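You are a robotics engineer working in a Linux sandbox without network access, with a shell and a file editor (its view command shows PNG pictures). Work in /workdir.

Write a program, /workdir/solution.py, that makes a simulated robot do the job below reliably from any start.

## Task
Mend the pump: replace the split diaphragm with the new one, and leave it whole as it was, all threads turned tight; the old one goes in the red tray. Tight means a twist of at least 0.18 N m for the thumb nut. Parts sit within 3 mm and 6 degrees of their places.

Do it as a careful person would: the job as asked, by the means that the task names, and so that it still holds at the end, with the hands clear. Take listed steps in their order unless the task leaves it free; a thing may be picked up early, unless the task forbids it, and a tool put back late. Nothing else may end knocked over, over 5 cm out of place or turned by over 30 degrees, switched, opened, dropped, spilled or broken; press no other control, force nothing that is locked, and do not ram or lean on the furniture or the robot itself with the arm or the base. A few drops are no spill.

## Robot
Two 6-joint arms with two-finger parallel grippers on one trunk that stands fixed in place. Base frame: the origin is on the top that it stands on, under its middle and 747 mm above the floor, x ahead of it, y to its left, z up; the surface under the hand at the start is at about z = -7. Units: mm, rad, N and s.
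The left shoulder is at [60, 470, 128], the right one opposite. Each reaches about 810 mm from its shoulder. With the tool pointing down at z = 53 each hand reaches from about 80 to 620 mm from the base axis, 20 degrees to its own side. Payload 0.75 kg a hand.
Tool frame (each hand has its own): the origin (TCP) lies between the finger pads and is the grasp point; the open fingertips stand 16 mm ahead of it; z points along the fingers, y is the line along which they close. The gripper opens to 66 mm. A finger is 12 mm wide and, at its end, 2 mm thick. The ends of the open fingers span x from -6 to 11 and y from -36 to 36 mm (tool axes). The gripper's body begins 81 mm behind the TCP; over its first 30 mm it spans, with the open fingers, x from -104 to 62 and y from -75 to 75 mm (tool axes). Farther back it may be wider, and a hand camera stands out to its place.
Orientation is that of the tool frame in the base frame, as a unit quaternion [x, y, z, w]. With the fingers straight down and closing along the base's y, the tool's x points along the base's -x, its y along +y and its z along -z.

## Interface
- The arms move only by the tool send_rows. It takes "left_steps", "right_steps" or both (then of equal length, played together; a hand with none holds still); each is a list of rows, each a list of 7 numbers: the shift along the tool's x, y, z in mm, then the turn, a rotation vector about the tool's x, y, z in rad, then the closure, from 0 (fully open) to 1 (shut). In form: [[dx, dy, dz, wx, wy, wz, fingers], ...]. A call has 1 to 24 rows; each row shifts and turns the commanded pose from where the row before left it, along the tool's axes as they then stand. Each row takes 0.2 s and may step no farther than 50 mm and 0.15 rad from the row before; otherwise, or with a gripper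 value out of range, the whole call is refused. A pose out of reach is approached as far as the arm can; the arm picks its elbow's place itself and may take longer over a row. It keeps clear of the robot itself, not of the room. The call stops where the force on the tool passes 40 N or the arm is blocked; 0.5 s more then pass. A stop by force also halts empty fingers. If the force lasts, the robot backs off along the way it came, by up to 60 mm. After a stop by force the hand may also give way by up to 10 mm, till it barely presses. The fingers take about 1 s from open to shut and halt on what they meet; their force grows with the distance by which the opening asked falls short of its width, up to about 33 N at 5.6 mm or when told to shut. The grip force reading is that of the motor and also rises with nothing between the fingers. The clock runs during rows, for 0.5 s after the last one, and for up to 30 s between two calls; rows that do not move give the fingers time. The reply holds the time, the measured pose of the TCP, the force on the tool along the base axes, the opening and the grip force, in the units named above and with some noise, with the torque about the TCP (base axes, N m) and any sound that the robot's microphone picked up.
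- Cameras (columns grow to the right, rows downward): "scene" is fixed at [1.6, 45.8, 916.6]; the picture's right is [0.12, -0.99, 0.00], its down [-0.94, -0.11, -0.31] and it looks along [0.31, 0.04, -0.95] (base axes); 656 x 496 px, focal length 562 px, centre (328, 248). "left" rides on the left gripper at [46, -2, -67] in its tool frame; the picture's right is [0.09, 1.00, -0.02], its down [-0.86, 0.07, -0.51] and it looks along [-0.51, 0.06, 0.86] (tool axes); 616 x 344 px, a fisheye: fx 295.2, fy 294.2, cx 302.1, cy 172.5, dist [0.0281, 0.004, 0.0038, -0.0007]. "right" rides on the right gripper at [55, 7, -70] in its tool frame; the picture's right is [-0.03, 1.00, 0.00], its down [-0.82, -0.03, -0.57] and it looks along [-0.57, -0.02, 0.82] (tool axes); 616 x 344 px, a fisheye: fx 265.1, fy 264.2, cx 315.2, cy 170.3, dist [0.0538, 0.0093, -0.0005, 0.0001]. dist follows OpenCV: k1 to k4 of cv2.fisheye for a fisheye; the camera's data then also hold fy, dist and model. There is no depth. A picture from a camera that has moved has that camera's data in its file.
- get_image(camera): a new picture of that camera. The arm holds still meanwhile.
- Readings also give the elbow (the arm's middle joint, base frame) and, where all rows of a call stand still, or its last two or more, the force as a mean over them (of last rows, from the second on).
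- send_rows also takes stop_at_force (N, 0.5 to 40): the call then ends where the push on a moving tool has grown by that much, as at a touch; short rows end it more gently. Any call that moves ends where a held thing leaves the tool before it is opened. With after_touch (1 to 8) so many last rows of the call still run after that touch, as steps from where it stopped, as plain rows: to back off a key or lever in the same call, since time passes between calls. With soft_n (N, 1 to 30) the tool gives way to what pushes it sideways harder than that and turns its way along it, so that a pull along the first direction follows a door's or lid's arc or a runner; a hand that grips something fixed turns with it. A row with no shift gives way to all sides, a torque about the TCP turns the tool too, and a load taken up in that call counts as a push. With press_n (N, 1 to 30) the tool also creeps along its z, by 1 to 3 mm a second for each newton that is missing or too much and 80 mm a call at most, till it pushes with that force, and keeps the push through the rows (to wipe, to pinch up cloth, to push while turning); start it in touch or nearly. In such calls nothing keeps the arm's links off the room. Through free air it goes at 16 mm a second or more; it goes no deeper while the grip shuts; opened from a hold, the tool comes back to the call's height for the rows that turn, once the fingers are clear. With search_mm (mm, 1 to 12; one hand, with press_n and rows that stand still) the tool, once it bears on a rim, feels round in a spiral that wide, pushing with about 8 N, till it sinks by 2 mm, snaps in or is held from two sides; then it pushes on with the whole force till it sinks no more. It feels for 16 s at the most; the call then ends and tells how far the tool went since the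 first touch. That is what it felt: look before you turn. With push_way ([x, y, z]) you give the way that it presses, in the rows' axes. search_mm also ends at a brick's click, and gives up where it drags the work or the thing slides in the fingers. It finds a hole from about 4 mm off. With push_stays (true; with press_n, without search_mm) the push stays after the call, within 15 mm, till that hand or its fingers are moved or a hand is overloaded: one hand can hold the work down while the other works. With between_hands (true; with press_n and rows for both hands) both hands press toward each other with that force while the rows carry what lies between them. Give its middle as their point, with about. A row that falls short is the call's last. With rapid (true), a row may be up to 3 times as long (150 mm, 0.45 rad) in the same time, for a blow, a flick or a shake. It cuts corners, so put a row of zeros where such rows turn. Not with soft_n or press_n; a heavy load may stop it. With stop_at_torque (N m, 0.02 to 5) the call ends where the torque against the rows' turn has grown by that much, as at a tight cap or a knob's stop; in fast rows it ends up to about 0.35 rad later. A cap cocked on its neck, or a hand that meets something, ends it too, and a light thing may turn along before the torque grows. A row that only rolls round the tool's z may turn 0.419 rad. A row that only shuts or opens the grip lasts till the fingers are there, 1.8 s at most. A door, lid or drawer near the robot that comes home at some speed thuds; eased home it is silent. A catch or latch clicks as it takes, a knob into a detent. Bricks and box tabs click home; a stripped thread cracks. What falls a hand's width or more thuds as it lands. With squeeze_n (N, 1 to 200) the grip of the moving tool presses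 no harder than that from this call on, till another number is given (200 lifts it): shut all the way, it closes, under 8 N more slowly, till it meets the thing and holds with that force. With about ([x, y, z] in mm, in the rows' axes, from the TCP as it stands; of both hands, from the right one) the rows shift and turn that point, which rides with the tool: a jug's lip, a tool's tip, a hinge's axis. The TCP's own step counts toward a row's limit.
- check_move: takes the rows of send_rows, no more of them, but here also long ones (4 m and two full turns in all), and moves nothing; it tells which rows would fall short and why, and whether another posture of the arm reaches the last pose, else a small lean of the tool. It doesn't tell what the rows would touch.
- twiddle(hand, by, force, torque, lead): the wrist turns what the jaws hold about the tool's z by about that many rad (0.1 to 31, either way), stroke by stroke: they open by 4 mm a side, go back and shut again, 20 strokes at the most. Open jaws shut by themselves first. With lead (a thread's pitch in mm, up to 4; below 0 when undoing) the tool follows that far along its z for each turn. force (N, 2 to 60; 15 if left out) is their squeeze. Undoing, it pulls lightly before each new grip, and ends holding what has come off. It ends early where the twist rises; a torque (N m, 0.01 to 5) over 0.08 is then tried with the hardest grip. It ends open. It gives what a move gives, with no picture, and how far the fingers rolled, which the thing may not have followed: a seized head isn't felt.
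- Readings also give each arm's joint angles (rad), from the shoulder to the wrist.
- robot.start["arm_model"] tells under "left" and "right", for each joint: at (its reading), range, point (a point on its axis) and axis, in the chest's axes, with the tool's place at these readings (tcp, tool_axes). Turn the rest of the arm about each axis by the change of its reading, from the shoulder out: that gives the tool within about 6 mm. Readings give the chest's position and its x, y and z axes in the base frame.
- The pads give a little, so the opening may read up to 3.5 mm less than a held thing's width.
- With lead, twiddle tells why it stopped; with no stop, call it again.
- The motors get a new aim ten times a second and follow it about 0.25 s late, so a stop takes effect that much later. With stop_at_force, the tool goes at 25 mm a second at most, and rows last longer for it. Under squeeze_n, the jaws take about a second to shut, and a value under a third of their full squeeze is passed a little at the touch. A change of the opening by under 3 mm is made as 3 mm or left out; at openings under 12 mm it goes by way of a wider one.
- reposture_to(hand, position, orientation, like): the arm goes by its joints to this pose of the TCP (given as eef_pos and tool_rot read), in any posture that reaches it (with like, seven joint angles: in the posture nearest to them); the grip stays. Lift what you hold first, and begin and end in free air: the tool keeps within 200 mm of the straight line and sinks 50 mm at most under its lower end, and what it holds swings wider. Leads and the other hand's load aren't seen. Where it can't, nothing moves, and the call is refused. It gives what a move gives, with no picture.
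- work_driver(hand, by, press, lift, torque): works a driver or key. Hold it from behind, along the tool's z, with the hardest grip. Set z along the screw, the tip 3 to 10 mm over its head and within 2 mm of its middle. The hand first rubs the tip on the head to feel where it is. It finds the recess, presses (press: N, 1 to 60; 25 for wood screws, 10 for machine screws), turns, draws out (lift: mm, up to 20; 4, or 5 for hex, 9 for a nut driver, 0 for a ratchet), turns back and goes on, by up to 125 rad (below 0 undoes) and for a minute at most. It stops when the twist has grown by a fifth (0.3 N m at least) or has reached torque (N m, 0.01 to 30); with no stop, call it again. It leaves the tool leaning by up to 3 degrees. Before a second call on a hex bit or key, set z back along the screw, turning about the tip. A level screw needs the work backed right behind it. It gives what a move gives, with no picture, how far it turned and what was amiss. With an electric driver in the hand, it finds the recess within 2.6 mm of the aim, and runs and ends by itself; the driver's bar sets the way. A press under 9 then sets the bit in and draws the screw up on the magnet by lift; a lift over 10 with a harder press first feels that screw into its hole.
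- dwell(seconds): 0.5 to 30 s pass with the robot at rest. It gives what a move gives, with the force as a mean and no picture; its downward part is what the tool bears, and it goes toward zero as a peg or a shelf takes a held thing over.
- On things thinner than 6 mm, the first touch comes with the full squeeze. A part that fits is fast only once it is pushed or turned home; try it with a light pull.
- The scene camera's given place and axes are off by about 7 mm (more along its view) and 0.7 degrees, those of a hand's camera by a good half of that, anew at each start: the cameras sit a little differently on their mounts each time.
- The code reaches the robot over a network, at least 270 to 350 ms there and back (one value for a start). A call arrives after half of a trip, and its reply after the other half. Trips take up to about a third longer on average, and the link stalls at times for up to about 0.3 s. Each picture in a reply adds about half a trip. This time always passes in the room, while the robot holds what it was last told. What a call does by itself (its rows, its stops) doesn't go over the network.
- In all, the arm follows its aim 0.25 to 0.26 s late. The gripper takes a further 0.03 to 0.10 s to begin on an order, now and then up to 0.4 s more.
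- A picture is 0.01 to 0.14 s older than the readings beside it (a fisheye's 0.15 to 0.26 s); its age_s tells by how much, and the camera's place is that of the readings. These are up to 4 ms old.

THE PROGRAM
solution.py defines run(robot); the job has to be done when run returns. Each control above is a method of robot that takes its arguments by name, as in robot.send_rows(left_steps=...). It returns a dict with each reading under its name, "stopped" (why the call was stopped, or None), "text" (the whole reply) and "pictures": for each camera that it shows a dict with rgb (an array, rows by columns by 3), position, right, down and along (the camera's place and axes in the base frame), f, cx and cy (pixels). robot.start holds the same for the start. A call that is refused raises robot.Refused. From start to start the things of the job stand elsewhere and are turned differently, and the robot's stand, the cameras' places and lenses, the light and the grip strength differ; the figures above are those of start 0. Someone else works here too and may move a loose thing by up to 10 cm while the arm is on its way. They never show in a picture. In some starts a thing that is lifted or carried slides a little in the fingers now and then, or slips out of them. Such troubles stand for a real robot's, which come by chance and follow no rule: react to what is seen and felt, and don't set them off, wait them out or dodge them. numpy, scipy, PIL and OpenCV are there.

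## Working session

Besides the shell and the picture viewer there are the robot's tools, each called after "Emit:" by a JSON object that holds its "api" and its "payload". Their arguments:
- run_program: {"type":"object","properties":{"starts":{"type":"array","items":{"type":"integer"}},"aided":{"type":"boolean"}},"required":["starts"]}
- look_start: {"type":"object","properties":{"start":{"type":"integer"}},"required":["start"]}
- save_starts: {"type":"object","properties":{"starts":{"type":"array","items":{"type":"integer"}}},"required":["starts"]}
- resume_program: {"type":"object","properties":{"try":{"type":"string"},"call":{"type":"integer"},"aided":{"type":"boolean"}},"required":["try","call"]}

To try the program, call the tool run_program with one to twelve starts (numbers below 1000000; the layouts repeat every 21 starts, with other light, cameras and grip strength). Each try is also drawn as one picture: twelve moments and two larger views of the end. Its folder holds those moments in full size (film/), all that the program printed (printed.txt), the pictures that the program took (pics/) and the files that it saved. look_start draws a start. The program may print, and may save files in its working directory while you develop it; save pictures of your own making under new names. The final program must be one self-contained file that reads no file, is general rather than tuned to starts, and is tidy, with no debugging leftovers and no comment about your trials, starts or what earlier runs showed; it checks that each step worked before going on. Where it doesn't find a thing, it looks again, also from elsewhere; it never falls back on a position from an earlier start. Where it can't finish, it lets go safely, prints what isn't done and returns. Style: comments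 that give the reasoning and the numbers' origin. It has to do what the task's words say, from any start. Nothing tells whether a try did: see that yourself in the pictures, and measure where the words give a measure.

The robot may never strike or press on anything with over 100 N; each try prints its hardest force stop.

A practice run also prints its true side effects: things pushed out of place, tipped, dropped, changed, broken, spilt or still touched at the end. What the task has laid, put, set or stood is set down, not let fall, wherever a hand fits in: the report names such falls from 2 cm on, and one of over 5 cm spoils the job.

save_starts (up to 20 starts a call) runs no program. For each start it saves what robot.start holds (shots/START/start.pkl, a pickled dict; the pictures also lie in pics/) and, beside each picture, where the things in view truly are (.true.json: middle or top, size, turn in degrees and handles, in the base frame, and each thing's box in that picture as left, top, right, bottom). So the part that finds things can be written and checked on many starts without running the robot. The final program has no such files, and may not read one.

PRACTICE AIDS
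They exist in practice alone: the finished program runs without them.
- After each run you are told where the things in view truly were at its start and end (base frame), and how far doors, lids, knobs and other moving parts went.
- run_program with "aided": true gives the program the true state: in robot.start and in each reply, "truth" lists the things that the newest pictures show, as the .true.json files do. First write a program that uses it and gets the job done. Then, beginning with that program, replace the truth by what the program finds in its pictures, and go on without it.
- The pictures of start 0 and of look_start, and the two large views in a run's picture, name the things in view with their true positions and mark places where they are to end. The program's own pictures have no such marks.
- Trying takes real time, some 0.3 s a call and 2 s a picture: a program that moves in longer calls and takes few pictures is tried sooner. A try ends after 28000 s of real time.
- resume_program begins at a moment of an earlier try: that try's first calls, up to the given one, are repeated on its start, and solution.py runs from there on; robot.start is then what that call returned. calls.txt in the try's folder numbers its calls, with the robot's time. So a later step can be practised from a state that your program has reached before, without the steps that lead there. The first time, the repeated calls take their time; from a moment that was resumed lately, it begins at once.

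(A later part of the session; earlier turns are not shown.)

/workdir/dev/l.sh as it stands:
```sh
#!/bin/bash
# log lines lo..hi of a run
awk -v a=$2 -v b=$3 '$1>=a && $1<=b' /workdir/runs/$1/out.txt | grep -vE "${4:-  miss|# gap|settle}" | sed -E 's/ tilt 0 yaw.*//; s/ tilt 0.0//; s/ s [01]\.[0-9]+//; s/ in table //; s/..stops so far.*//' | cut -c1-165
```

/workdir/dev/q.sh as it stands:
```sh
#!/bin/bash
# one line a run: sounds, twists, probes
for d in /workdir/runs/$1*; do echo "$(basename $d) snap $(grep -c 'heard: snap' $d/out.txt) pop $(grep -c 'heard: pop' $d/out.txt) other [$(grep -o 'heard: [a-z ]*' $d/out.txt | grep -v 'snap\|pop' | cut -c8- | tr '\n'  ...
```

Emit:
{"api": "run_program", "payload": {"starts": [693,704,705,706,707,708,709,710,711,712,713,719]}}

```text
start 693: the program ran to its end; ended at 1807 s after 823 calls; force stops 0; side effects: none; picture: runs/067_start693/film.png
truly, at the start (base frame, mm): air pump middle [225.0, 37.0, 27.0], turned -74.0 degrees; pump cover middle [226.0, 32.0, 27.0], turned -74.0 degrees; new diaphragm middle [301.0, 301.0, 4.0], turned 143.0 degrees; thumb nut middle [208.0, 93.0, 57.0], turned -32.0 degrees; thumb nut middle [244.0, -30.0, 58.0], turned -79.0 degrees; scrap top [379.0, -33.0, -3.0], turned 60.0 degrees; red tray middle [379.0, -33.0, 3.0], turned 60.0 degrees; spares board middle [410.0, 329.0, -3.0], turned -56.0 degrees; air pump leaflet middle [590.0, 83.0, 126.0], turned -101.0 degrees; teal t-shirt middle [294.0, -407.0, 28.0], its own corners (two of the hem, then the upper outer ends) [[305.0, -472.0, -6.0], [270.0, -411.0, -6.0], [329.0, -307.0, -6.0], [338.0, -393.0, -6.0]], the middle of its top edge [319.0, -397.0, 70.0], 17% lying open
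truly, at the end (base frame, mm): air pump middle [224.0, 47.0, 27.0], turned -79.0 degrees; pump cover middle [225.0, 43.0, 27.0], turned -79.0 degrees; thumb nut middle [212.0, 104.0, 56.0], turned -170.0 degrees; thumb nut middle [237.0, -21.0, 56.0], turned -66.0 degrees; split diaphragm middle [377.0, -29.0, 7.0], turned -169.0 degrees; scrap top [372.0, -29.0, -3.0], turned 61.0 degrees; teal t-shirt middle [294.0, -407.0, 28.0], its own corners (two of the hem, then the upper outer ends) [[305.0, -472.0, -6.0], [270.0, -411.0, -6.0], [329.0, -307.0, -6.0], [338.0, -393.0, -6.0]], the middle of its top edge [319.0, -397.0, 70.0], 17% lying open; orange towel middle [527.0, 546.0, 14.0], its own corners [[439.0, 575.0, -6.0], [459.0, 478.0, -6.0], [515.0, 425.0, -4.0], [634.0, 597.0, -6.0]], 23% lying open; spares board middle [410.0, 329.0, -3.0], turned -56.0 degrees; temple leaflet middle [153.0, -945.0, 126.0], turned -103.0 degrees; sponge filter leaflet middle [352.0, -992.0, 126.0], turned -103.0 degrees
556 the near nut has moved
The pump is mended, both nuts are tight, and the old diaphragm is in the tray.

start 704: the program ran to its end; ended at 1582 s after 712 calls; force stops 0; side effects: none; picture: runs/067_start704/film.png
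truly, at the start (base frame, mm): 
truly, at the end (base frame, mm): 
The pump is mended, both nuts are tight, and the old diaphragm is in the tray.

start 705: the program ran to its end; ended at 1739 s after 813 calls; force stops 0; side effects: none; picture: runs/067_start705/film.png
truly, at the start (base frame, mm): air pump middle [269.0, 51.0, 38.0], turned -11.0 degrees; pump cover middle [275.0, 49.0, 38.0], turned -11.0 degrees; new diaphragm middle [265.0, 330.0, 20.0], turned -111.0 degrees; thumb nut middle [204.0, 63.0, 71.0], turned -11.0 degrees; thumb nut middle [346.0, 36.0, 72.0], turned -167.0 degrees; scrap top [237.0, -82.0, 4.0], turned -74.0 degrees; air pump leaflet middle [488.0, 203.0, 132.0], turned -94.0 degrees; red tray middle [237.0, -82.0, 11.0], turned -74.0 degrees; spares board middle [275.0, 359.0, 4.0], turned -114.0 degrees; teal t-shirt middle [324.0, -380.0, 35.0], its own corners (two of the hem, then the upper outer ends) [[346.0, -441.0, 1.0], [301.0, -389.0, 1.0], [340.0, -275.0, 1.0], [364.0, -358.0, 1.0]], the middle of its top edge [347.0, -365.0, 76.0], 17% lying open; orange towel middle [375.0, 599.0, 21.0], its own corners [[283.0, 612.0, 1.0], [320.0, 521.0, 0.0], [386.0, 479.0, 2.0], [470.0, 669.0, 0.0]], 23% lying open
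truly, at the end (base frame, mm): air pump middle [267.0, 57.0, 38.0], turned -14.0 degrees; pump cover middle [274.0, 56.0, 38.0], turned -14.0 degrees; thumb nut middle [203.0, 73.0, 71.0], turned 65.0 degrees; thumb nut middle [344.0, 38.0, 71.0], turned 52.0 degrees; split diaphragm middle [246.0, -108.0, 16.0], turned 30.0 degrees; scrap top [237.0, -83.0, 4.0], turned -74.0 degrees; orange towel middle [375.0, 599.0, 21.0], its own corners [[283.0, 612.0, 1.0], [320.0, 521.0, 0.0], [386.0, 479.0, 2.0], [470.0, 669.0, 0.0]], 23% lying open; teal t-shirt middle [324.0, -380.0, 35.0], its own corners (two of the hem, then the upper outer ends) [[346.0, -441.0, 1.0], [301.0, -389.0, 1.0], [340.0, -275.0, 1.0], [364.0, -358.0, 1.0]], the middle of its top edge [347.0, -365.0, 76.0], 17% lying open; spares board middle [275.0, 359.0, 4.0], turned -115.0 degrees; temple leaflet middle [285.0, -935.0, 132.0], turned -92.0 degrees
The pump is mended, both nuts are tight, and the old diaphragm is in the tray.

start 706: the program ran to its end; ended at 1565 s after 685 calls; force stops 0; side effects: none; picture: runs/067_start706/film.png
truly, at the start (base frame, mm): air pump middle [211.0, 103.0, 35.0], turned -76.0 degrees; pump cover middle [212.0, 98.0, 35.0], turned -76.0 degrees; new diaphragm middle [310.0, 295.0, 19.0], turned 6.0 degrees; thumb nut middle [196.0, 163.0, 67.0], turned 70.0 degrees; thumb nut middle [228.0, 33.0, 66.0], turned -76.0 degrees; scrap top [300.0, -113.0, 3.0], turned 20.0 degrees; air pump leaflet middle [517.0, -23.0, 132.0], turned -96.0 degrees; red tray middle [300.0, -113.0, 10.0], turned 20.0 degrees; spares board middle [304.0, 318.0, 4.0], turned -105.0 degrees; orange towel middle [403.0, 545.0, 20.0], its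 own corners [[311.0, 561.0, 0.0], [346.0, 468.0, 0.0], [410.0, 424.0, 2.0], [500.0, 613.0, 0.0]], 23% lying open; teal t-shirt middle [325.0, -433.0, 34.0], its own corners (two of the hem, then the upper outer ends) [[345.0, -494.0, 1.0], [301.0, -440.0, 1.0], [343.0, -328.0, 1.0], [365.0, -411.0, 0.0]], the middle of its top edge [347.0, -418.0, 76.0], 17% lying open
truly, at the end (base frame, mm): air pump middle [204.0, 115.0, 35.0], turned -75.0 degrees; pump cover middle [206.0, 109.0, 35.0], turned -75.0 degrees; thumb nut middle [189.0, 174.0, 66.0], turned 71.0 degrees; thumb nut middle [223.0, 45.0, 66.0], turned -141.0 degrees; split diaphragm middle [308.0, -122.0, 14.0], turned -100.0 degrees; scrap top [300.0, -114.0, 3.0], turned 20.0 degrees; teal t-shirt middle [325.0, -433.0, 34.0], its own corners (two of the hem, then the upper outer ends) [[345.0, -494.0, 1.0], [301.0, -440.0, 1.0], [343.0, -328.0, 1.0], [365.0, -411.0, 0.0]], the middle of its top edge [347.0, -418.0, 76.0], 17% lying open; orange towel middle [403.0, 545.0, 20.0], its own corners [[311.0, 561.0, 0.0], [346.0, 468.0, 0.0], [410.0, 424.0, 2.0], [500.0, 613.0, 0.0]], 23% lying open; spares board middle [304.0, 318.0, 4.0], turned -105.0 degrees; temple leaflet middle [270.0, -986.0, 132.0], turned -94.0 degrees
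The pump is mended, both nuts are tight, and the old diaphragm is in the tray.

start 707: the program ran to its end; ended at 1546 s after 704 calls; force stops 0; side effects: ap scrap was pushed out of place; picture: runs/067_start707/film.png
truly, at the start (base frame, mm): air pump middle [226.0, 153.0, 36.0], turned -14.0 degrees; pump cover middle [232.0, 151.0, 37.0], turned -14.0 degrees; new diaphragm middle [317.0, 283.0, 11.0], turned 115.0 degrees; thumb nut middle [165.0, 169.0, 70.0], turned 167.0 degrees; thumb nut middle [299.0, 134.0, 70.0], turned 175.0 degrees; scrap top [301.0, -56.0, 4.0], turned -102.0 degrees; red tray middle [301.0, -56.0, 10.0], turned -102.0 degrees; air pump leaflet middle [491.0, 198.0, 133.0], turned -86.0 degrees; orange towel middle [343.0, 593.0, 21.0], its own corners [[250.0, 604.0, 1.0], [290.0, 513.0, 1.0], [357.0, 473.0, 3.0], [437.0, 666.0, 1.0]], 23% lying open; spares board middle [198.0, 357.0, 4.0], turned -141.0 degrees; teal t-shirt middle [316.0, -387.0, 35.0], its own corners (two of the hem, then the upper outer ends) [[339.0, -448.0, 1.0], [293.0, -396.0, 1.0], [329.0, -282.0, 1.0], [355.0, -364.0, 1.0]], the middle of its top edge [338.0, -372.0, 77.0], 17% lying open
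truly, at the end (base frame, mm): air pump middle [268.0, -4.0, 36.0], turned -57.0 degrees; pump cover middle [272.0, -8.0, 37.0], turned -56.0 degrees; thumb nut middle [233.0, 48.0, 69.0], turned -104.0 degrees; thumb nut middle [310.0, -67.0, 69.0], turned 97.0 degrees; split diaphragm middle [321.0, -164.0, 15.0], turned 27.0 degrees; scrap top [311.0, -159.0, 4.0], turned -88.0 degrees; orange towel middle [343.0, 593.0, 21.0], its own corners [[250.0, 604.0, 1.0], [290.0, 513.0, 1.0], [357.0, 473.0, 3.0], [437.0, 666.0, 1.0]], 23% lying open; teal t-shirt middle [316.0, -387.0, 35.0], its own corners (two of the hem, then the upper outer ends) [[339.0, -448.0, 1.0], [293.0, -396.0, 1.0], [329.0, -282.0, 1.0], [355.0, -364.0, 1.0]], the middle of its top edge [338.0, -372.0, 77.0], 17% lying open; spares board middle [198.0, 357.0, 4.0], turned -141.0 degrees; temple leaflet middle [290.0, -943.0, 133.0], turned -91.0 degrees; sponge filter leaflet middle [495.0, -947.0, 133.0], turned -91.0 degrees
584 the far nut is not where it was
The pump is mended, both nuts are tight, and the old diaphragm is in the tray.

start 708: the program ran to its end; ended at 1700 s after 800 calls; force stops 0; side effects: none; picture: runs/067_start708/film.png
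truly, at the start (base frame, mm): 
truly, at the end (base frame, mm): 
The pump is mended, both nuts are tight, and the old diaphragm is in the tray.

start 709: the program ran to its end; ended at 1497 s after 668 calls; force stops 1, the hardest at 48 N; side effects: none; picture: runs/067_start709/film.png
truly, at the start (base frame, mm): air pump middle [266.0, 65.0, 30.0], turned -95.0 degrees; pump cover middle [266.0, 59.0, 30.0], turned -95.0 degrees; new diaphragm middle [143.0, 303.0, 5.0], turned 42.0 degrees; thumb nut middle [272.0, 128.0, 62.0], turned -95.0 degrees; thumb nut middle [260.0, -11.0, 62.0], turned -95.0 degrees; scrap top [353.0, -90.0, -3.0], turned -84.0 degrees; red tray middle [353.0, -90.0, 3.0], turned -84.0 degrees; air pump leaflet middle [507.0, 96.0, 126.0], turned -88.0 degrees; teal t-shirt middle [445.0, -371.0, 28.0], its own corners (two of the hem, then the upper outer ends) [[479.0, -426.0, -6.0], [424.0, -384.0, -6.0], [438.0, -265.0, -6.0], [479.0, -341.0, -6.0]], the middle of its top edge [463.0, -352.0, 70.0], 17% lying open; spares board middle [248.0, 372.0, -3.0], turned -142.0 degrees
truly, at the end (base frame, mm): air pump middle [261.0, 69.0, 30.0], turned -94.0 degrees; pump cover middle [260.0, 63.0, 30.0], turned -93.0 degrees; thumb nut middle [265.0, 132.0, 62.0], turned 85.0 degrees; thumb nut middle [255.0, -7.0, 62.0], turned 154.0 degrees; split diaphragm middle [356.0, -87.0, 8.0], turned -86.0 degrees; scrap top [353.0, -89.0, -3.0], turned -84.0 degrees; orange towel middle [291.0, 598.0, 14.0], its own corners [[198.0, 591.0, -6.0], [254.0, 509.0, -6.0], [327.0, 482.0, -4.0], [370.0, 686.0, -6.0]], 23% lying open; spares board middle [248.0, 372.0, -3.0], turned -142.0 degrees; teal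 t-shirt middle [445.0, -371.0, 28.0], its own corners (two of the hem, then the upper outer ends) [[479.0, -426.0, -6.0], [424.0, -384.0, -6.0], [438.0, -265.0, -6.0], [479.0, -341.0, -6.0]], the middle of its top edge [463.0, -352.0, 70.0], 17% lying open; temple leaflet middle [522.0, -922.0, 126.0], turned -81.0 degrees
348 the left hand has run into something or lost its grip
The pump is mended, both nuts are tight, and the old diaphragm is in the tray.

start 710: the program ran to its end; ended at 1620 s after 731 calls; force stops 0; side effects: none; picture: runs/067_start710/film.png
truly, at the start (base frame, mm): air pump middle [215.0, 65.0, 35.0], turned -72.0 degrees; pump cover middle [217.0, 59.0, 36.0], turned -72.0 degrees; new diaphragm middle [314.0, 370.0, 9.0], turned -102.0 degrees; thumb nut middle [195.0, 126.0, 68.0], turned -72.0 degrees; thumb nut middle [239.0, -8.0, 69.0], turned -131.0 degrees; scrap top [356.0, -137.0, 1.0], turned -80.0 degrees; red tray middle [356.0, -137.0, 8.0], turned -80.0 degrees; spares board middle [251.0, 265.0, 2.0], turned -19.0 degrees; air pump leaflet middle [548.0, 44.0, 130.0], turned -96.0 degrees; teal t-shirt middle [432.0, -433.0, 33.0], its own corners (two of the hem, then the upper outer ends) [[458.0, -492.0, -1.0], [409.0, -443.0, -1.0], [438.0, -327.0, -1.0], [470.0, -407.0, -1.0]], the middle of its top edge [453.0, -416.0, 74.0], 17% lying open; orange towel middle [402.0, 548.0, 19.0], its own corners [[308.0, 553.0, -1.0], [354.0, 465.0, -2.0], [422.0, 429.0, 0.0], [491.0, 626.0, -2.0]], 23% lying open
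truly, at the end (base frame, mm): air pump middle [210.0, 72.0, 35.0], turned -75.0 degrees; pump cover middle [212.0, 67.0, 35.0], turned -75.0 degrees; thumb nut middle [193.0, 134.0, 68.0], turned -171.0 degrees; thumb nut middle [230.0, -3.0, 68.0], turned -22.0 degrees; split diaphragm middle [359.0, -141.0, 13.0], turned 130.0 degrees; scrap top [356.0, -137.0, 1.0], turned -80.0 degrees; orange towel middle [402.0, 548.0, 19.0], its own corners [[308.0, 553.0, -1.0], [354.0, 465.0, -2.0], [422.0, 429.0, 0.0], [491.0, 626.0, -2.0]], 23% lying open; teal t-shirt middle [432.0, -433.0, 33.0], its own corners (two of the hem, then the upper outer ends) [[458.0, -492.0, -1.0], [409.0, -443.0, -1.0], [438.0, -327.0, -1.0], [470.0, -407.0, -1.0]], the middle of its top edge [453.0, -416.0, 74.0], 17% lying open; spares board middle [251.0, 265.0, 2.0], turned -19.0 degrees
The pump is mended, both nuts are tight, and the old diaphragm is in the tray.

start 711: the program ran to its end; ended at 1519 s after 665 calls; force stops 0; side effects: none; picture: runs/067_start711/film.png
truly, at the start (base frame, mm): 
truly, at the end (base frame, mm): 
The pump is mended, both nuts are tight, and the old diaphragm is in the tray.

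start 712: the program ran to its end; ended at 3060 s after 1384 calls; force stops 0; side effects: none; picture: runs/067_start712/film.png
truly, at the start (base frame, mm): air pump middle [223.0, 130.0, 33.0], turned -80.0 degrees; pump cover middle [224.0, 124.0, 34.0], turned -80.0 degrees; new diaphragm middle [404.0, 409.0, 8.0], turned -175.0 degrees; thumb nut middle [212.0, 191.0, 65.0], turned -80.0 degrees; thumb nut middle [236.0, 57.0, 66.0], turned -25.0 degrees; scrap top [262.0, -49.0, 1.0], turned -93.0 degrees; red tray middle [262.0, -49.0, 8.0], turned -93.0 degrees; air pump leaflet middle [542.0, 182.0, 130.0], turned -98.0 degrees; spares board middle [241.0, 409.0, 1.0], turned 45.0 degrees; teal t-shirt middle [292.0, -340.0, 32.0], its own corners (two of the hem, then the upper outer ends) [[310.0, -403.0, -2.0], [269.0, -347.0, -2.0], [315.0, -236.0, -1.0], [334.0, -320.0, -2.0]], the middle of its top edge [315.0, -327.0, 74.0], 17% lying open
truly, at the end (base frame, mm): air pump middle [215.0, 141.0, 33.0], turned -86.0 degrees; pump cover middle [215.0, 134.0, 34.0], turned -86.0 degrees; thumb nut middle [212.0, 203.0, 65.0], turned -34.0 degrees; thumb nut middle [220.0, 67.0, 65.0], turned -119.0 degrees; split diaphragm middle [260.0, -51.0, 12.0], turned -77.0 degrees; scrap top [262.0, -49.0, 1.0], turned -93.0 degrees; orange towel middle [409.0, 634.0, 18.0], its own corners [[317.0, 653.0, -2.0], [349.0, 559.0, -2.0], [411.0, 513.0, 0.0], [508.0, 697.0, -2.0]], 23% lying open; spares board middle [241.0, 409.0, 1.0], turned 45.0 degrees; teal t-shirt middle [293.0, -341.0, 32.0], its own corners (two of the hem, then the upper outer ends) [[310.0, -403.0, -2.0], [269.0, -347.0, -2.0], [315.0, -236.0, -1.0], [334.0,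 -320.0, -2.0]], the middle of its top edge [319.0, -327.0, 69.0], 17% lying open; temple leaflet middle [216.0, -891.0, 130.0], turned -96.0 degrees; sponge filter leaflet middle [420.0, -914.0, 130.0], turned -96.0 degrees
837 the cover does not go over its pins
1026 the cover does not go over its pins
The pump is mended, both nuts are tight, and the old diaphragm is in the tray.

start 713: the program ran to its end; ended at 1648 s after 726 calls; force stops 0; side effects: none; picture: runs/067_start713/film.png
truly, at the start (base frame, mm): air pump middle [297.0, 82.0, 31.0], turned -139.0 degrees; pump cover middle [293.0, 78.0, 32.0], turned -139.0 degrees; new diaphragm middle [341.0, 201.0, 7.0], turned -129.0 degrees; thumb nut middle [344.0, 123.0, 63.0], turned -139.0 degrees; thumb nut middle [241.0, 34.0, 63.0], turned -139.0 degrees; scrap top [289.0, -102.0, -1.0], turned -70.0 degrees; red tray middle [289.0, -102.0, 6.0], turned -70.0 degrees; spares board middle [226.0, 304.0, 0.0], turned -37.0 degrees; air pump leaflet middle [513.0, 50.0, 128.0], turned -83.0 degrees; orange towel middle [291.0, 545.0, 17.0], its own corners [[198.0, 542.0, -4.0], [250.0, 458.0, -4.0], [321.0, 427.0, -2.0], [373.0, 629.0, -4.0]], 23% lying open; teal t-shirt middle [402.0, -430.0, 30.0], its own corners (two of the hem, then the upper outer ends) [[434.0, -487.0, -3.0], [381.0, -442.0, -3.0], [400.0, -324.0, -3.0], [438.0, -401.0, -4.0]], the middle of its top edge [422.0, -412.0, 72.0], 17% lying open
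truly, at the end (base frame, mm): air pump middle [297.0, 86.0, 31.0], turned -133.0 degrees; pump cover middle [294.0, 81.0, 32.0], turned -133.0 degrees; thumb nut middle [339.0, 131.0, 63.0], turned -5.0 degrees; thumb nut middle [246.0, 32.0, 63.0], turned -51.0 degrees; split diaphragm middle [303.0, -110.0, 11.0], turned -149.0 degrees; scrap top [289.0, -103.0, -1.0], turned -70.0 degrees; teal t-shirt middle [402.0, -430.0, 30.0], its own corners (two of the hem, then the upper outer ends) [[434.0, -487.0, -3.0], [381.0, -442.0, -3.0], [400.0, -324.0, -3.0], [438.0, -401.0, -4.0]], the middle of its top edge [422.0, -412.0, 72.0], 17% lying open; spares board middle [226.0, 304.0, 0.0], turned -37.0 degrees
481 the near nut is not where it was
The pump is mended, both nuts are tight, and the old diaphragm is in the tray.

start 719: the program ran to its end; ended at 1831 s after 837 calls; force stops 0; side effects: none; picture: runs/067_start719/film.png
truly, at the start (base frame, mm): air pump middle [341.0, 102.0, 32.0], turned -87.0 degrees; pump cover middle [341.0, 96.0, 32.0], turned -87.0 degrees; new diaphragm middle [243.0, 258.0, 18.0], turned -120.0 degrees; thumb nut middle [338.0, 159.0, 62.0], turned 1.0 degrees; thumb nut middle [345.0, 33.0, 61.0], turned -87.0 degrees; scrap top [310.0, -89.0, 2.0], turned -39.0 degrees; red tray middle [310.0, -89.0, 9.0], turned -39.0 degrees; air pump leaflet middle [547.0, 4.0, 131.0], turned -69.0 degrees; spares board middle [225.0, 289.0, 3.0], turned -95.0 degrees; orange towel middle [306.0, 533.0, 19.0], its own corners [[213.0, 524.0, -1.0], [271.0, 443.0, -1.0], [344.0, 418.0, 1.0], [382.0, 623.0, -1.0]], 23% lying open; teal t-shirt middle [487.0, -431.0, 33.0], its own corners (two of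 the hem, then the upper outer ends) [[523.0, -485.0, 0.0], [467.0, -445.0, 0.0], [477.0, -325.0, 0.0], [521.0, -400.0, -1.0]], the middle of its top edge [505.0, -412.0, 75.0], 17% lying open
truly, at the end (base frame, mm): air pump middle [340.0, 101.0, 32.0], turned -87.0 degrees; pump cover middle [341.0, 97.0, 32.0], turned -87.0 degrees; thumb nut middle [337.0, 159.0, 61.0], turned 114.0 degrees; thumb nut middle [343.0, 32.0, 61.0], turned 15.0 degrees; split diaphragm middle [310.0, -93.0, 13.0], turned -127.0 degrees; scrap top [309.0, -90.0, 2.0], turned -39.0 degrees; orange towel middle [306.0, 533.0, 19.0], its own corners [[213.0, 524.0, -1.0], [271.0, 443.0, -1.0], [344.0, 418.0, 1.0], [382.0, 623.0, -1.0]], 23% lying open; teal t-shirt middle [487.0, -431.0, 33.0], its own corners (two of the hem, then the upper outer ends) [[523.0, -485.0, 0.0], [467.0, -445.0, 0.0], [477.0, -325.0, 0.0], [521.0, -400.0, -1.0]], the middle of its top edge [505.0, -412.0, 75.0], 17% lying open; spares board middle [226.0, 290.0, 3.0], turned -94.0 degrees
The pump is mended, both nuts are tight, and the old diaphragm is in the tray.
```

```bash
cd /workdir; bash dev/q.sh 067; grep "see pump\|see cover\|STEP" runs/067_start707/out.txt | awk '{ if ($1!=p) print; p=$1 }' | cut -c1-100 | awk 'NR%3==0 || /STEP/' | head -70
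```

```text
067_start693 snap 2 pop 2 other [] probes 6  skid [-0.3 0.6 0.6]; proud 0.62; tight 0.35 -0.75; tight 0.37 0.04;
067_start704 snap 2 pop 2 other [] probes 6  tight 0.33 0.18; tight 0.39 0.23;
067_start705 snap 2 pop 2 other [] probes 6  tight 0.38 0.49; tight 0.34 0.56;
067_start706 snap 2 pop 2 other [] probes 6  tight 0.35 -0.05; tight 0.36 0.49;
067_start707 snap 2 pop 2 other [thud ] probes 6  tight 0.33 0.52; tight 0.34 -0.13;
067_start708 snap 2 pop 2 other [] probes 6  tight 0.35 0.9; tight 0.48 0.08;
067_start709 snap 2 pop 2 other [] probes 6  tight 0.37 0.14; tight 0.39 0.29;
067_start710 snap 2 pop 2 other [] probes 6  tight 0.39 -0.35; tight 0.44 0.59;
067_start711 snap 2 pop 2 other [] probes 6  tight 0.34 -0.42; tight 0.33 0.97;
067_start712 snap 2 pop 2 other [] probes 38  skid [-0.3 0.1 -0.2]; proud 0.97; tight 0.33 -0.02; tight 0.35 0.46;
067_start713 snap 2 pop 2 other [] probes 6  tight 0.34 0.42; tight 0.41 0.38;
067_start719 snap 2 pop 2 other [] probes 7  skid [ 0.4 -0. -0.2]; proud 1.53; tight 0.36 -0.5; tight 0.41 0.11;
16    see cover 0.98 |u| 0.7 at [224.9 139.6  10. ] yaw -14.5 tilt 0.0 in pump [ 0.  0. 12.] s 1.026
22    see cover 1.00 |u| 1.2 at [221.8 140.2  10.6] yaw -16.7 tilt 0.0 in pump [ 0.  0. 12.] s 1.017
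35    see cover 0.90 |u| 1.6 at [228.2 144.   10.9] yaw -15.8 tilt 0.0 in pump [ 0.  0. 12.] s 1.019
41    see cover 0.68 |u| 1.1 at [230.  144.1  10.6] yaw -15.5 tilt 0.0 in pump [ 0.  0. 12.] s 1.018
50 ## STEP 2 take the near nut off t 126.2 cpu 29
54    see cover 0.84 |u| 0.4 at [228.5 145.7  10.2] yaw -15.4 tilt 0.0 in pump [ 0.  0. 12.] s 1.019
67    see cover 0.97 |u| 0.8 at [227.9 145.7  10.3] yaw -15.4 tilt 0.0 in pump [ 0.  0. 12.] s 1.019
91    see cover 0.96 |u| 1.1 at [227.5 145.8  10.4] yaw -15.7 tilt 0.0 in pump [ 0.  0. 12.] s 1.019
118    see cover 0.97 |u| 2.0 at [227.8 145.5  10.3] yaw -15.7 tilt 0.0 in pump [ 0.  0. 12.] s 1.01
144    see cover 0.65 |u| 0.9 at [228.1 143.9  10. ] yaw -16.1 tilt 2.1 in pump [ 0.  0. 12.] s 1.01
157 ## STEP 3 take the far nut off t 341.9 cpu 35
166    see cover 0.83 |u| 0.8 at [228.  144.7  10.4] yaw -15.8 tilt 0.0 in pump [ 0.  0. 12.] s 1.01
180    see cover 0.82 |u| 3.3 at [228.  142.7  10.2] yaw -15.4 tilt 0.0 in pump [ 0.  0. 12.] s 1.01
197    see cover 0.83 |u| 3.1 at [228.5 141.9  10.1] yaw -15.2 tilt 0.0 in pump [ 0.  0. 12.] s 1.01
213    see cover 0.87 |u| 2.3 at [228.9 141.7  10.1] yaw -15.4 tilt 0.0 in pump [ 0.  0. 12.] s 1.01
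228    see cover 0.72 |u| 2.0 at [226.6 145.2   9. ] yaw -15.1 tilt 3.1 in pump [ 0.  0. 12.] s 1.01
243 ## STEP 4 take the cover off t 539.6 cpu 41
248    see cover 0.73 |u| 1.3 at [229.8 142.5  10.1] yaw -15.6 tilt 0.0 in pump [ 0.  0. 12.] s 1.01
266    see cover 0.99 |u| 1.0 at [93.8 85.  -2.4] yaw 150.1 tilt 0.0 in table  s 1.019 
276    see pump 0.89 |u| 1.0 at [228.9 143.6  -2.2] yaw -15.8 tilt 0.0 in table  s 1.020 
304 ## STEP 7 take the lever out t 670.5 cpu 49
314    see pump 0.88 |u| 0.2 at [229.4 144.   -2.8] yaw -16.0 tilt 0.2 in table  s 1.020 
325 ## STEP 8 take the old diaphragm out t 708.9 cpu 50
331    see pump 0.72 |u| 1.0 at [229.  143.9  -2.1] yaw -16.0 tilt 0.0 in table  s 1.020 
347 ## STEP 9 put the old diaphragm in the tray t 764.4 cpu 60
364 ## STEP 10 fit the new diaphragm t 805.0 cpu 62
381    see pump 0.88 |u| 0.7 at [228.8 145.   -2.2] yaw -15.9 tilt 0.0 in table  s 1.020 
389 ## STEP 11 fit the lever t 854.6 cpu 62
401    see pump 0.88 |u| 0.5 at [228.3 146.3  -2.2] yaw -16.3 tilt 0.0 in table  s 1.020 
411 ## STEP 12 fit the keeper t 894.2 cpu 63
424    see pump 0.82 |u| 0.6 at [228.2 146.8  -2.2] yaw -16.6 tilt 0.0 in table  s 1.020 
438 ## STEP 13 fit the cover t 941.6 cpu 64
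445    see pump 0.65 |u| 2.1 at [225.9 149.9  -2.2] yaw -18.8 tilt 0.0 in table  s 1.020 
453    see cover 1.00 |u| 1.1 at [93.9 84.9 -2.3] yaw 149.8 tilt 0.0 in table  s 1.020 
463    see cover 0.76 |u| 1.0 at [225.7 148.4  83.6] yaw -18.9 tilt 0.2 in left [ 1.7 -0.  48.8] s 1
475 ## STEP 14 screw the near nut tight t 1017.7 cpu 69
494    see cover 0.89 |u| 1.0 at [225.8 149.8  10. ] yaw -18.9 tilt 0.0 in pump [ 0.3  0.2 12. ] s 1
508    see cover 0.88 |u| 1.5 at [226.1 149.7  10.4] yaw -18.6 tilt 0.0 in pump [ 0.3  0.2 12. ] s 1
522    see cover 0.93 |u| 2.8 at [225.2 151.6  10.3] yaw -18.6 tilt 0.0 in pump [-0.   0.3 12. ] s 1
537    see cover 0.93 |u| 3.0 at [225.9 152.8  10.3] yaw -19.3 tilt 0.0 in pump [-0.3  0.4 12. ] s 1
554    see cover 0.94 |u| 2.4 at [226.9 154.3  10.3] yaw -20.5 tilt 0.0 in pump [-0.4  0.4 12. ] s 1
573 ## STEP 15 screw the far nut tight t 1234.1 cpu 77
609    see cover 0.94 |u| 0.4 at [226.3 153.6  10.3] yaw -20.9 tilt 0.0 in pump [-0.5  0.4 12. ] s 1
628    see cover 0.84 |u| 0.6 at [226.4 153.8  10.3] yaw -21.0 tilt 0.0 in pump [-0.5  0.4 12. ] s 1
650    see cover 0.92 |u| 3.0 at [226.3 155.   10.4] yaw -20.1 tilt 0.0 in pump [-0.6  0.5 12. ] s 1
661    see cover 0.77 |u| 2.3 at [226.2 154.8  10.4] yaw -20.1 tilt 0.0 in pump [-0.6  0.6 12. ] s 1
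676    see cover 0.77 |u| 2.3 at [226.4 155.2  10.4] yaw -19.1 tilt 0.0 in pump [-0.7  0.7 12. ] s 1
693    see cover 0.74 |u| 3.8 at [226.1 155.3  10.4] yaw -18.3 tilt 0.0 in pump [-0.7  0.8 12. ] s 1
701 ## STEP 16 put the pump back t 1531.0 cpu 91
```

View /workdir/runs/067_start707/film.png

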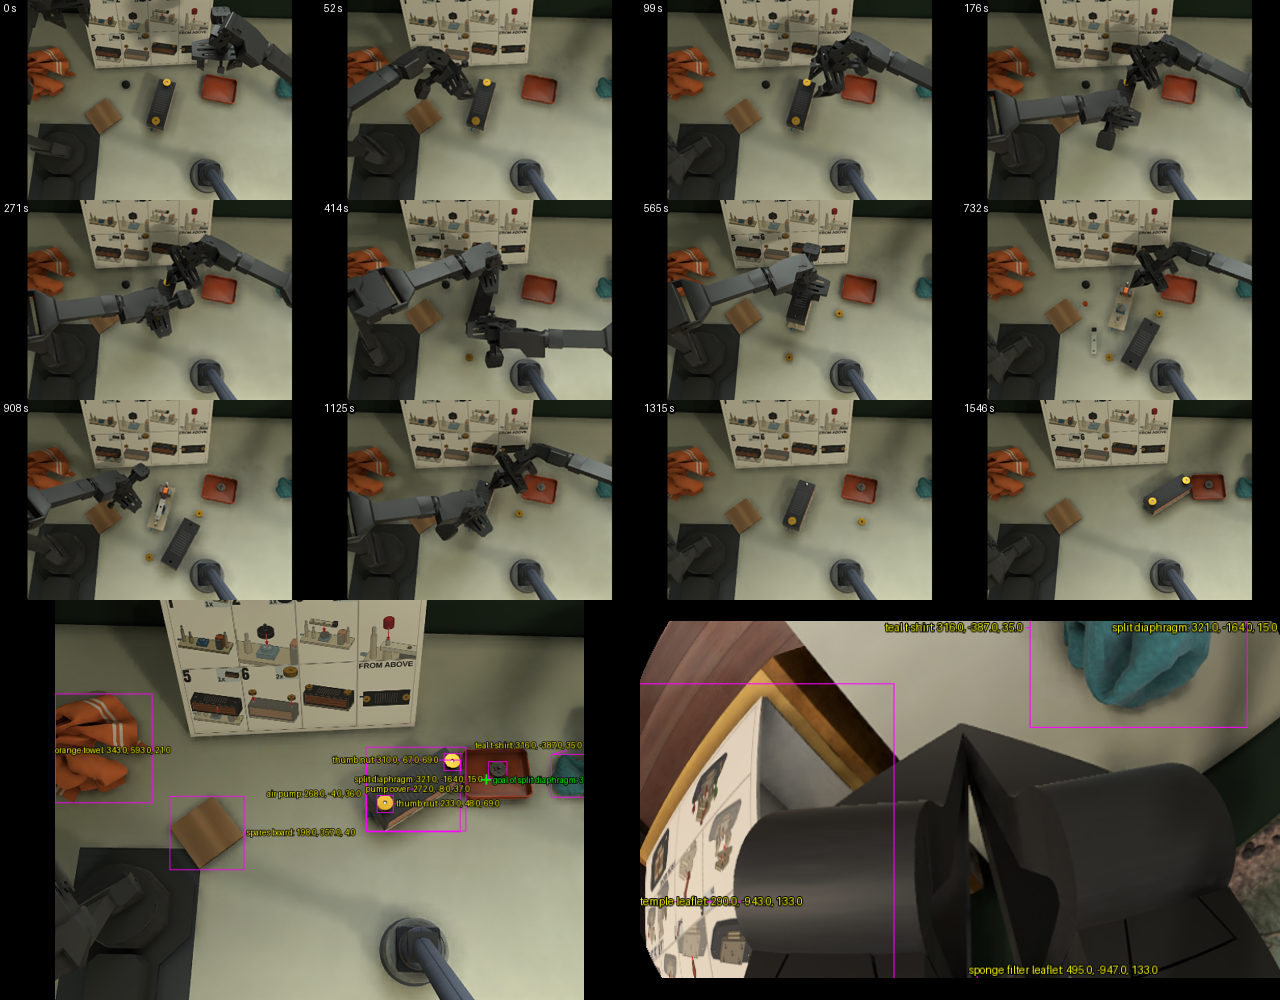

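```bash
cd /workdir && bash dev/l.sh 067_start707 686 706 | grep -v miss | cut -c1-260; tail -20 runs/067_start707/calls.txt | cut -c1-250
```

```text
686 1502.6s l roll<strokes 12 [292.5 133.2  80.1] F [ 2.  -2.3  0.9] Mz 0.0 w 41.7 hold 17.8  
687    see near nut nan |u| 0.0 at [161.6 176.2  60.2] yaw -18.5 in pump [-67.6   0.   60.8] 
687    see far nut 0.92 |u| 0.6 at [293.1 132.1  61.5] yaw -18.6 in pump [68.  -0.  62.1] 
687    see cover 0.69 |u| 2.2 at [226.6 155.4  10.4] yaw -18.6 in pump [-0.7  0.7 12. ] 
687 # spin 27.0 4.5 0.47
688 1504.7s l open<pinch 2 [293.  133.1  80. ] F [ 0.9 -1.7  1.3] Mz -0.01 w 24.4 hold 18.3  
689 1510.8s l roll<turn 19 [292.8 132.2  80. ] F [ 0.9 -1.9 -0.8] Mz -0.07 w 24.1 hold -0.1 stopped in row 19 (left hand): the torque grew by the amount asked; the c
690 1512.7s r press<turn 5 [160.9 163.7  84.6] F [ 0.8 13.3 12.6] Mz 0.47 w 0.0   
691 1514.3s l open<strokes 2 [292.7 132.2  80. ] F [-0.7  0.8 -1.5] Mz -0.04 w 41.1 hold 14.2  
692 1517.1s l roll<strokes 10 [292.4 132.1  80. ] F [ 1.6 -4.   1.3] Mz -0.01 w 41.1 hold 14.5  
693    see near nut nan |u| 0.0 at [161.6 176.1  60.2] yaw -18.4 in pump [-67.6   0.   60.8] 
693    see far nut 0.93 |u| 0.9 at [292.7 131.8  61.3] yaw -18.6 in pump [68.  -0.  61.9] 
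693    see cover 0.74 |u| 3.8 at [226.1 155.3  10.4] yaw -18.3 in pump [-0.7  0.8 12. ] 
693 # spin 31.5 4.5 0.0
694 1519.4s l open<pinch 2 [293.  132.2  80. ] F [ 0.7 -0.4  0.4] Mz -0.05 w 23.9 hold 14.0  
695 1520.9s l roll<tighten 3 [292.8 132.2  80. ] F [ 0.5 -1.9  0.5] Mz 0.22 w 23.9 hold 14.2  
696 1522.3s l roll<tighten 3 [292.8 131.7  79.9] F [ 0.8 -0.8 -0.2] Mz 0.34 w 23.9 hold 14.4  
697 1523.9s l open<screw_on 2 [292.4 132.6  79.9] F [-1.2  3.  -0.2] Mz 0.03 w 41.9 hold 14.1  
698 1526.2s l move<back_off 7 [291.7 132.5 124.4] F [ 0.7 -2.6 -2.7] Mz -0.02 w 41.9 hold 14.3  
699    see near nut 1.00 |u| 0.6 at [160.5 174.6  60.2] yaw -17.8 in pump [-67.6   0.   60.8] 
699    see far nut 0.87 |u| 1.6 at [293.  131.6  61.3] yaw -18.0 in pump [68.2 -0.  61.9] 
699    see cover 0.83 |u| 3.4 at [226.3 154.7  10.4] yaw -17.7 in pump [-0.7  0.8 12. ] 
700 1528.6s r press<back_off 5 [160.5 162.4  85. ] F [ 0.7  4.5 -2.4] Mz 0.01 w 0.0   
701 1531.0s r move<back_off 8 [138.  124.8 125.2] F [-0.3 12.8 -3.8] Mz -0.17 w 0.0   
701 # tight 0.34 -0.13
701 ## STEP 16 put the pump back t 1531.0 cpu 91
702 1536.3s l go<rest 22 [258.2 581.8 226.2] F [5.3 1.9 1.2] Mz -0.01 w 41.9   
703 1541.9s r go<rest 24 [ 344.6 -242.3  198.3] F [5.3 6.3 1.1] Mz 0.06 w 0.0   ['heard: thud']
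704 1546.0s r go<rest 16 [ 261.  -582.9  218.7] F [ 5.5 -2.6  2.3] Mz -0.03 w 0.0   
704 ## END t 1546.0 cpu 91
685 1499.4 s send_rows
686 1502.6 s send_rows
687 1503.0 s get_image
688 1504.7 s send_rows
689 1510.8 s send_rows
690 1512.7 s send_rows
691 1514.3 s send_rows
692 1517.1 s send_rows
693 1517.4 s get_image
694 1519.4 s send_rows
695 1520.9 s send_rows
696 1522.3 s send_rows
697 1523.9 s send_rows
698 1526.2 s send_rows
699 1526.5 s get_image
700 1528.6 s send_rows
701 1531.0 s send_rows
702 1536.3 s send_rows
703 1541.9 s send_rows
704 1546.0 s send_rows
```

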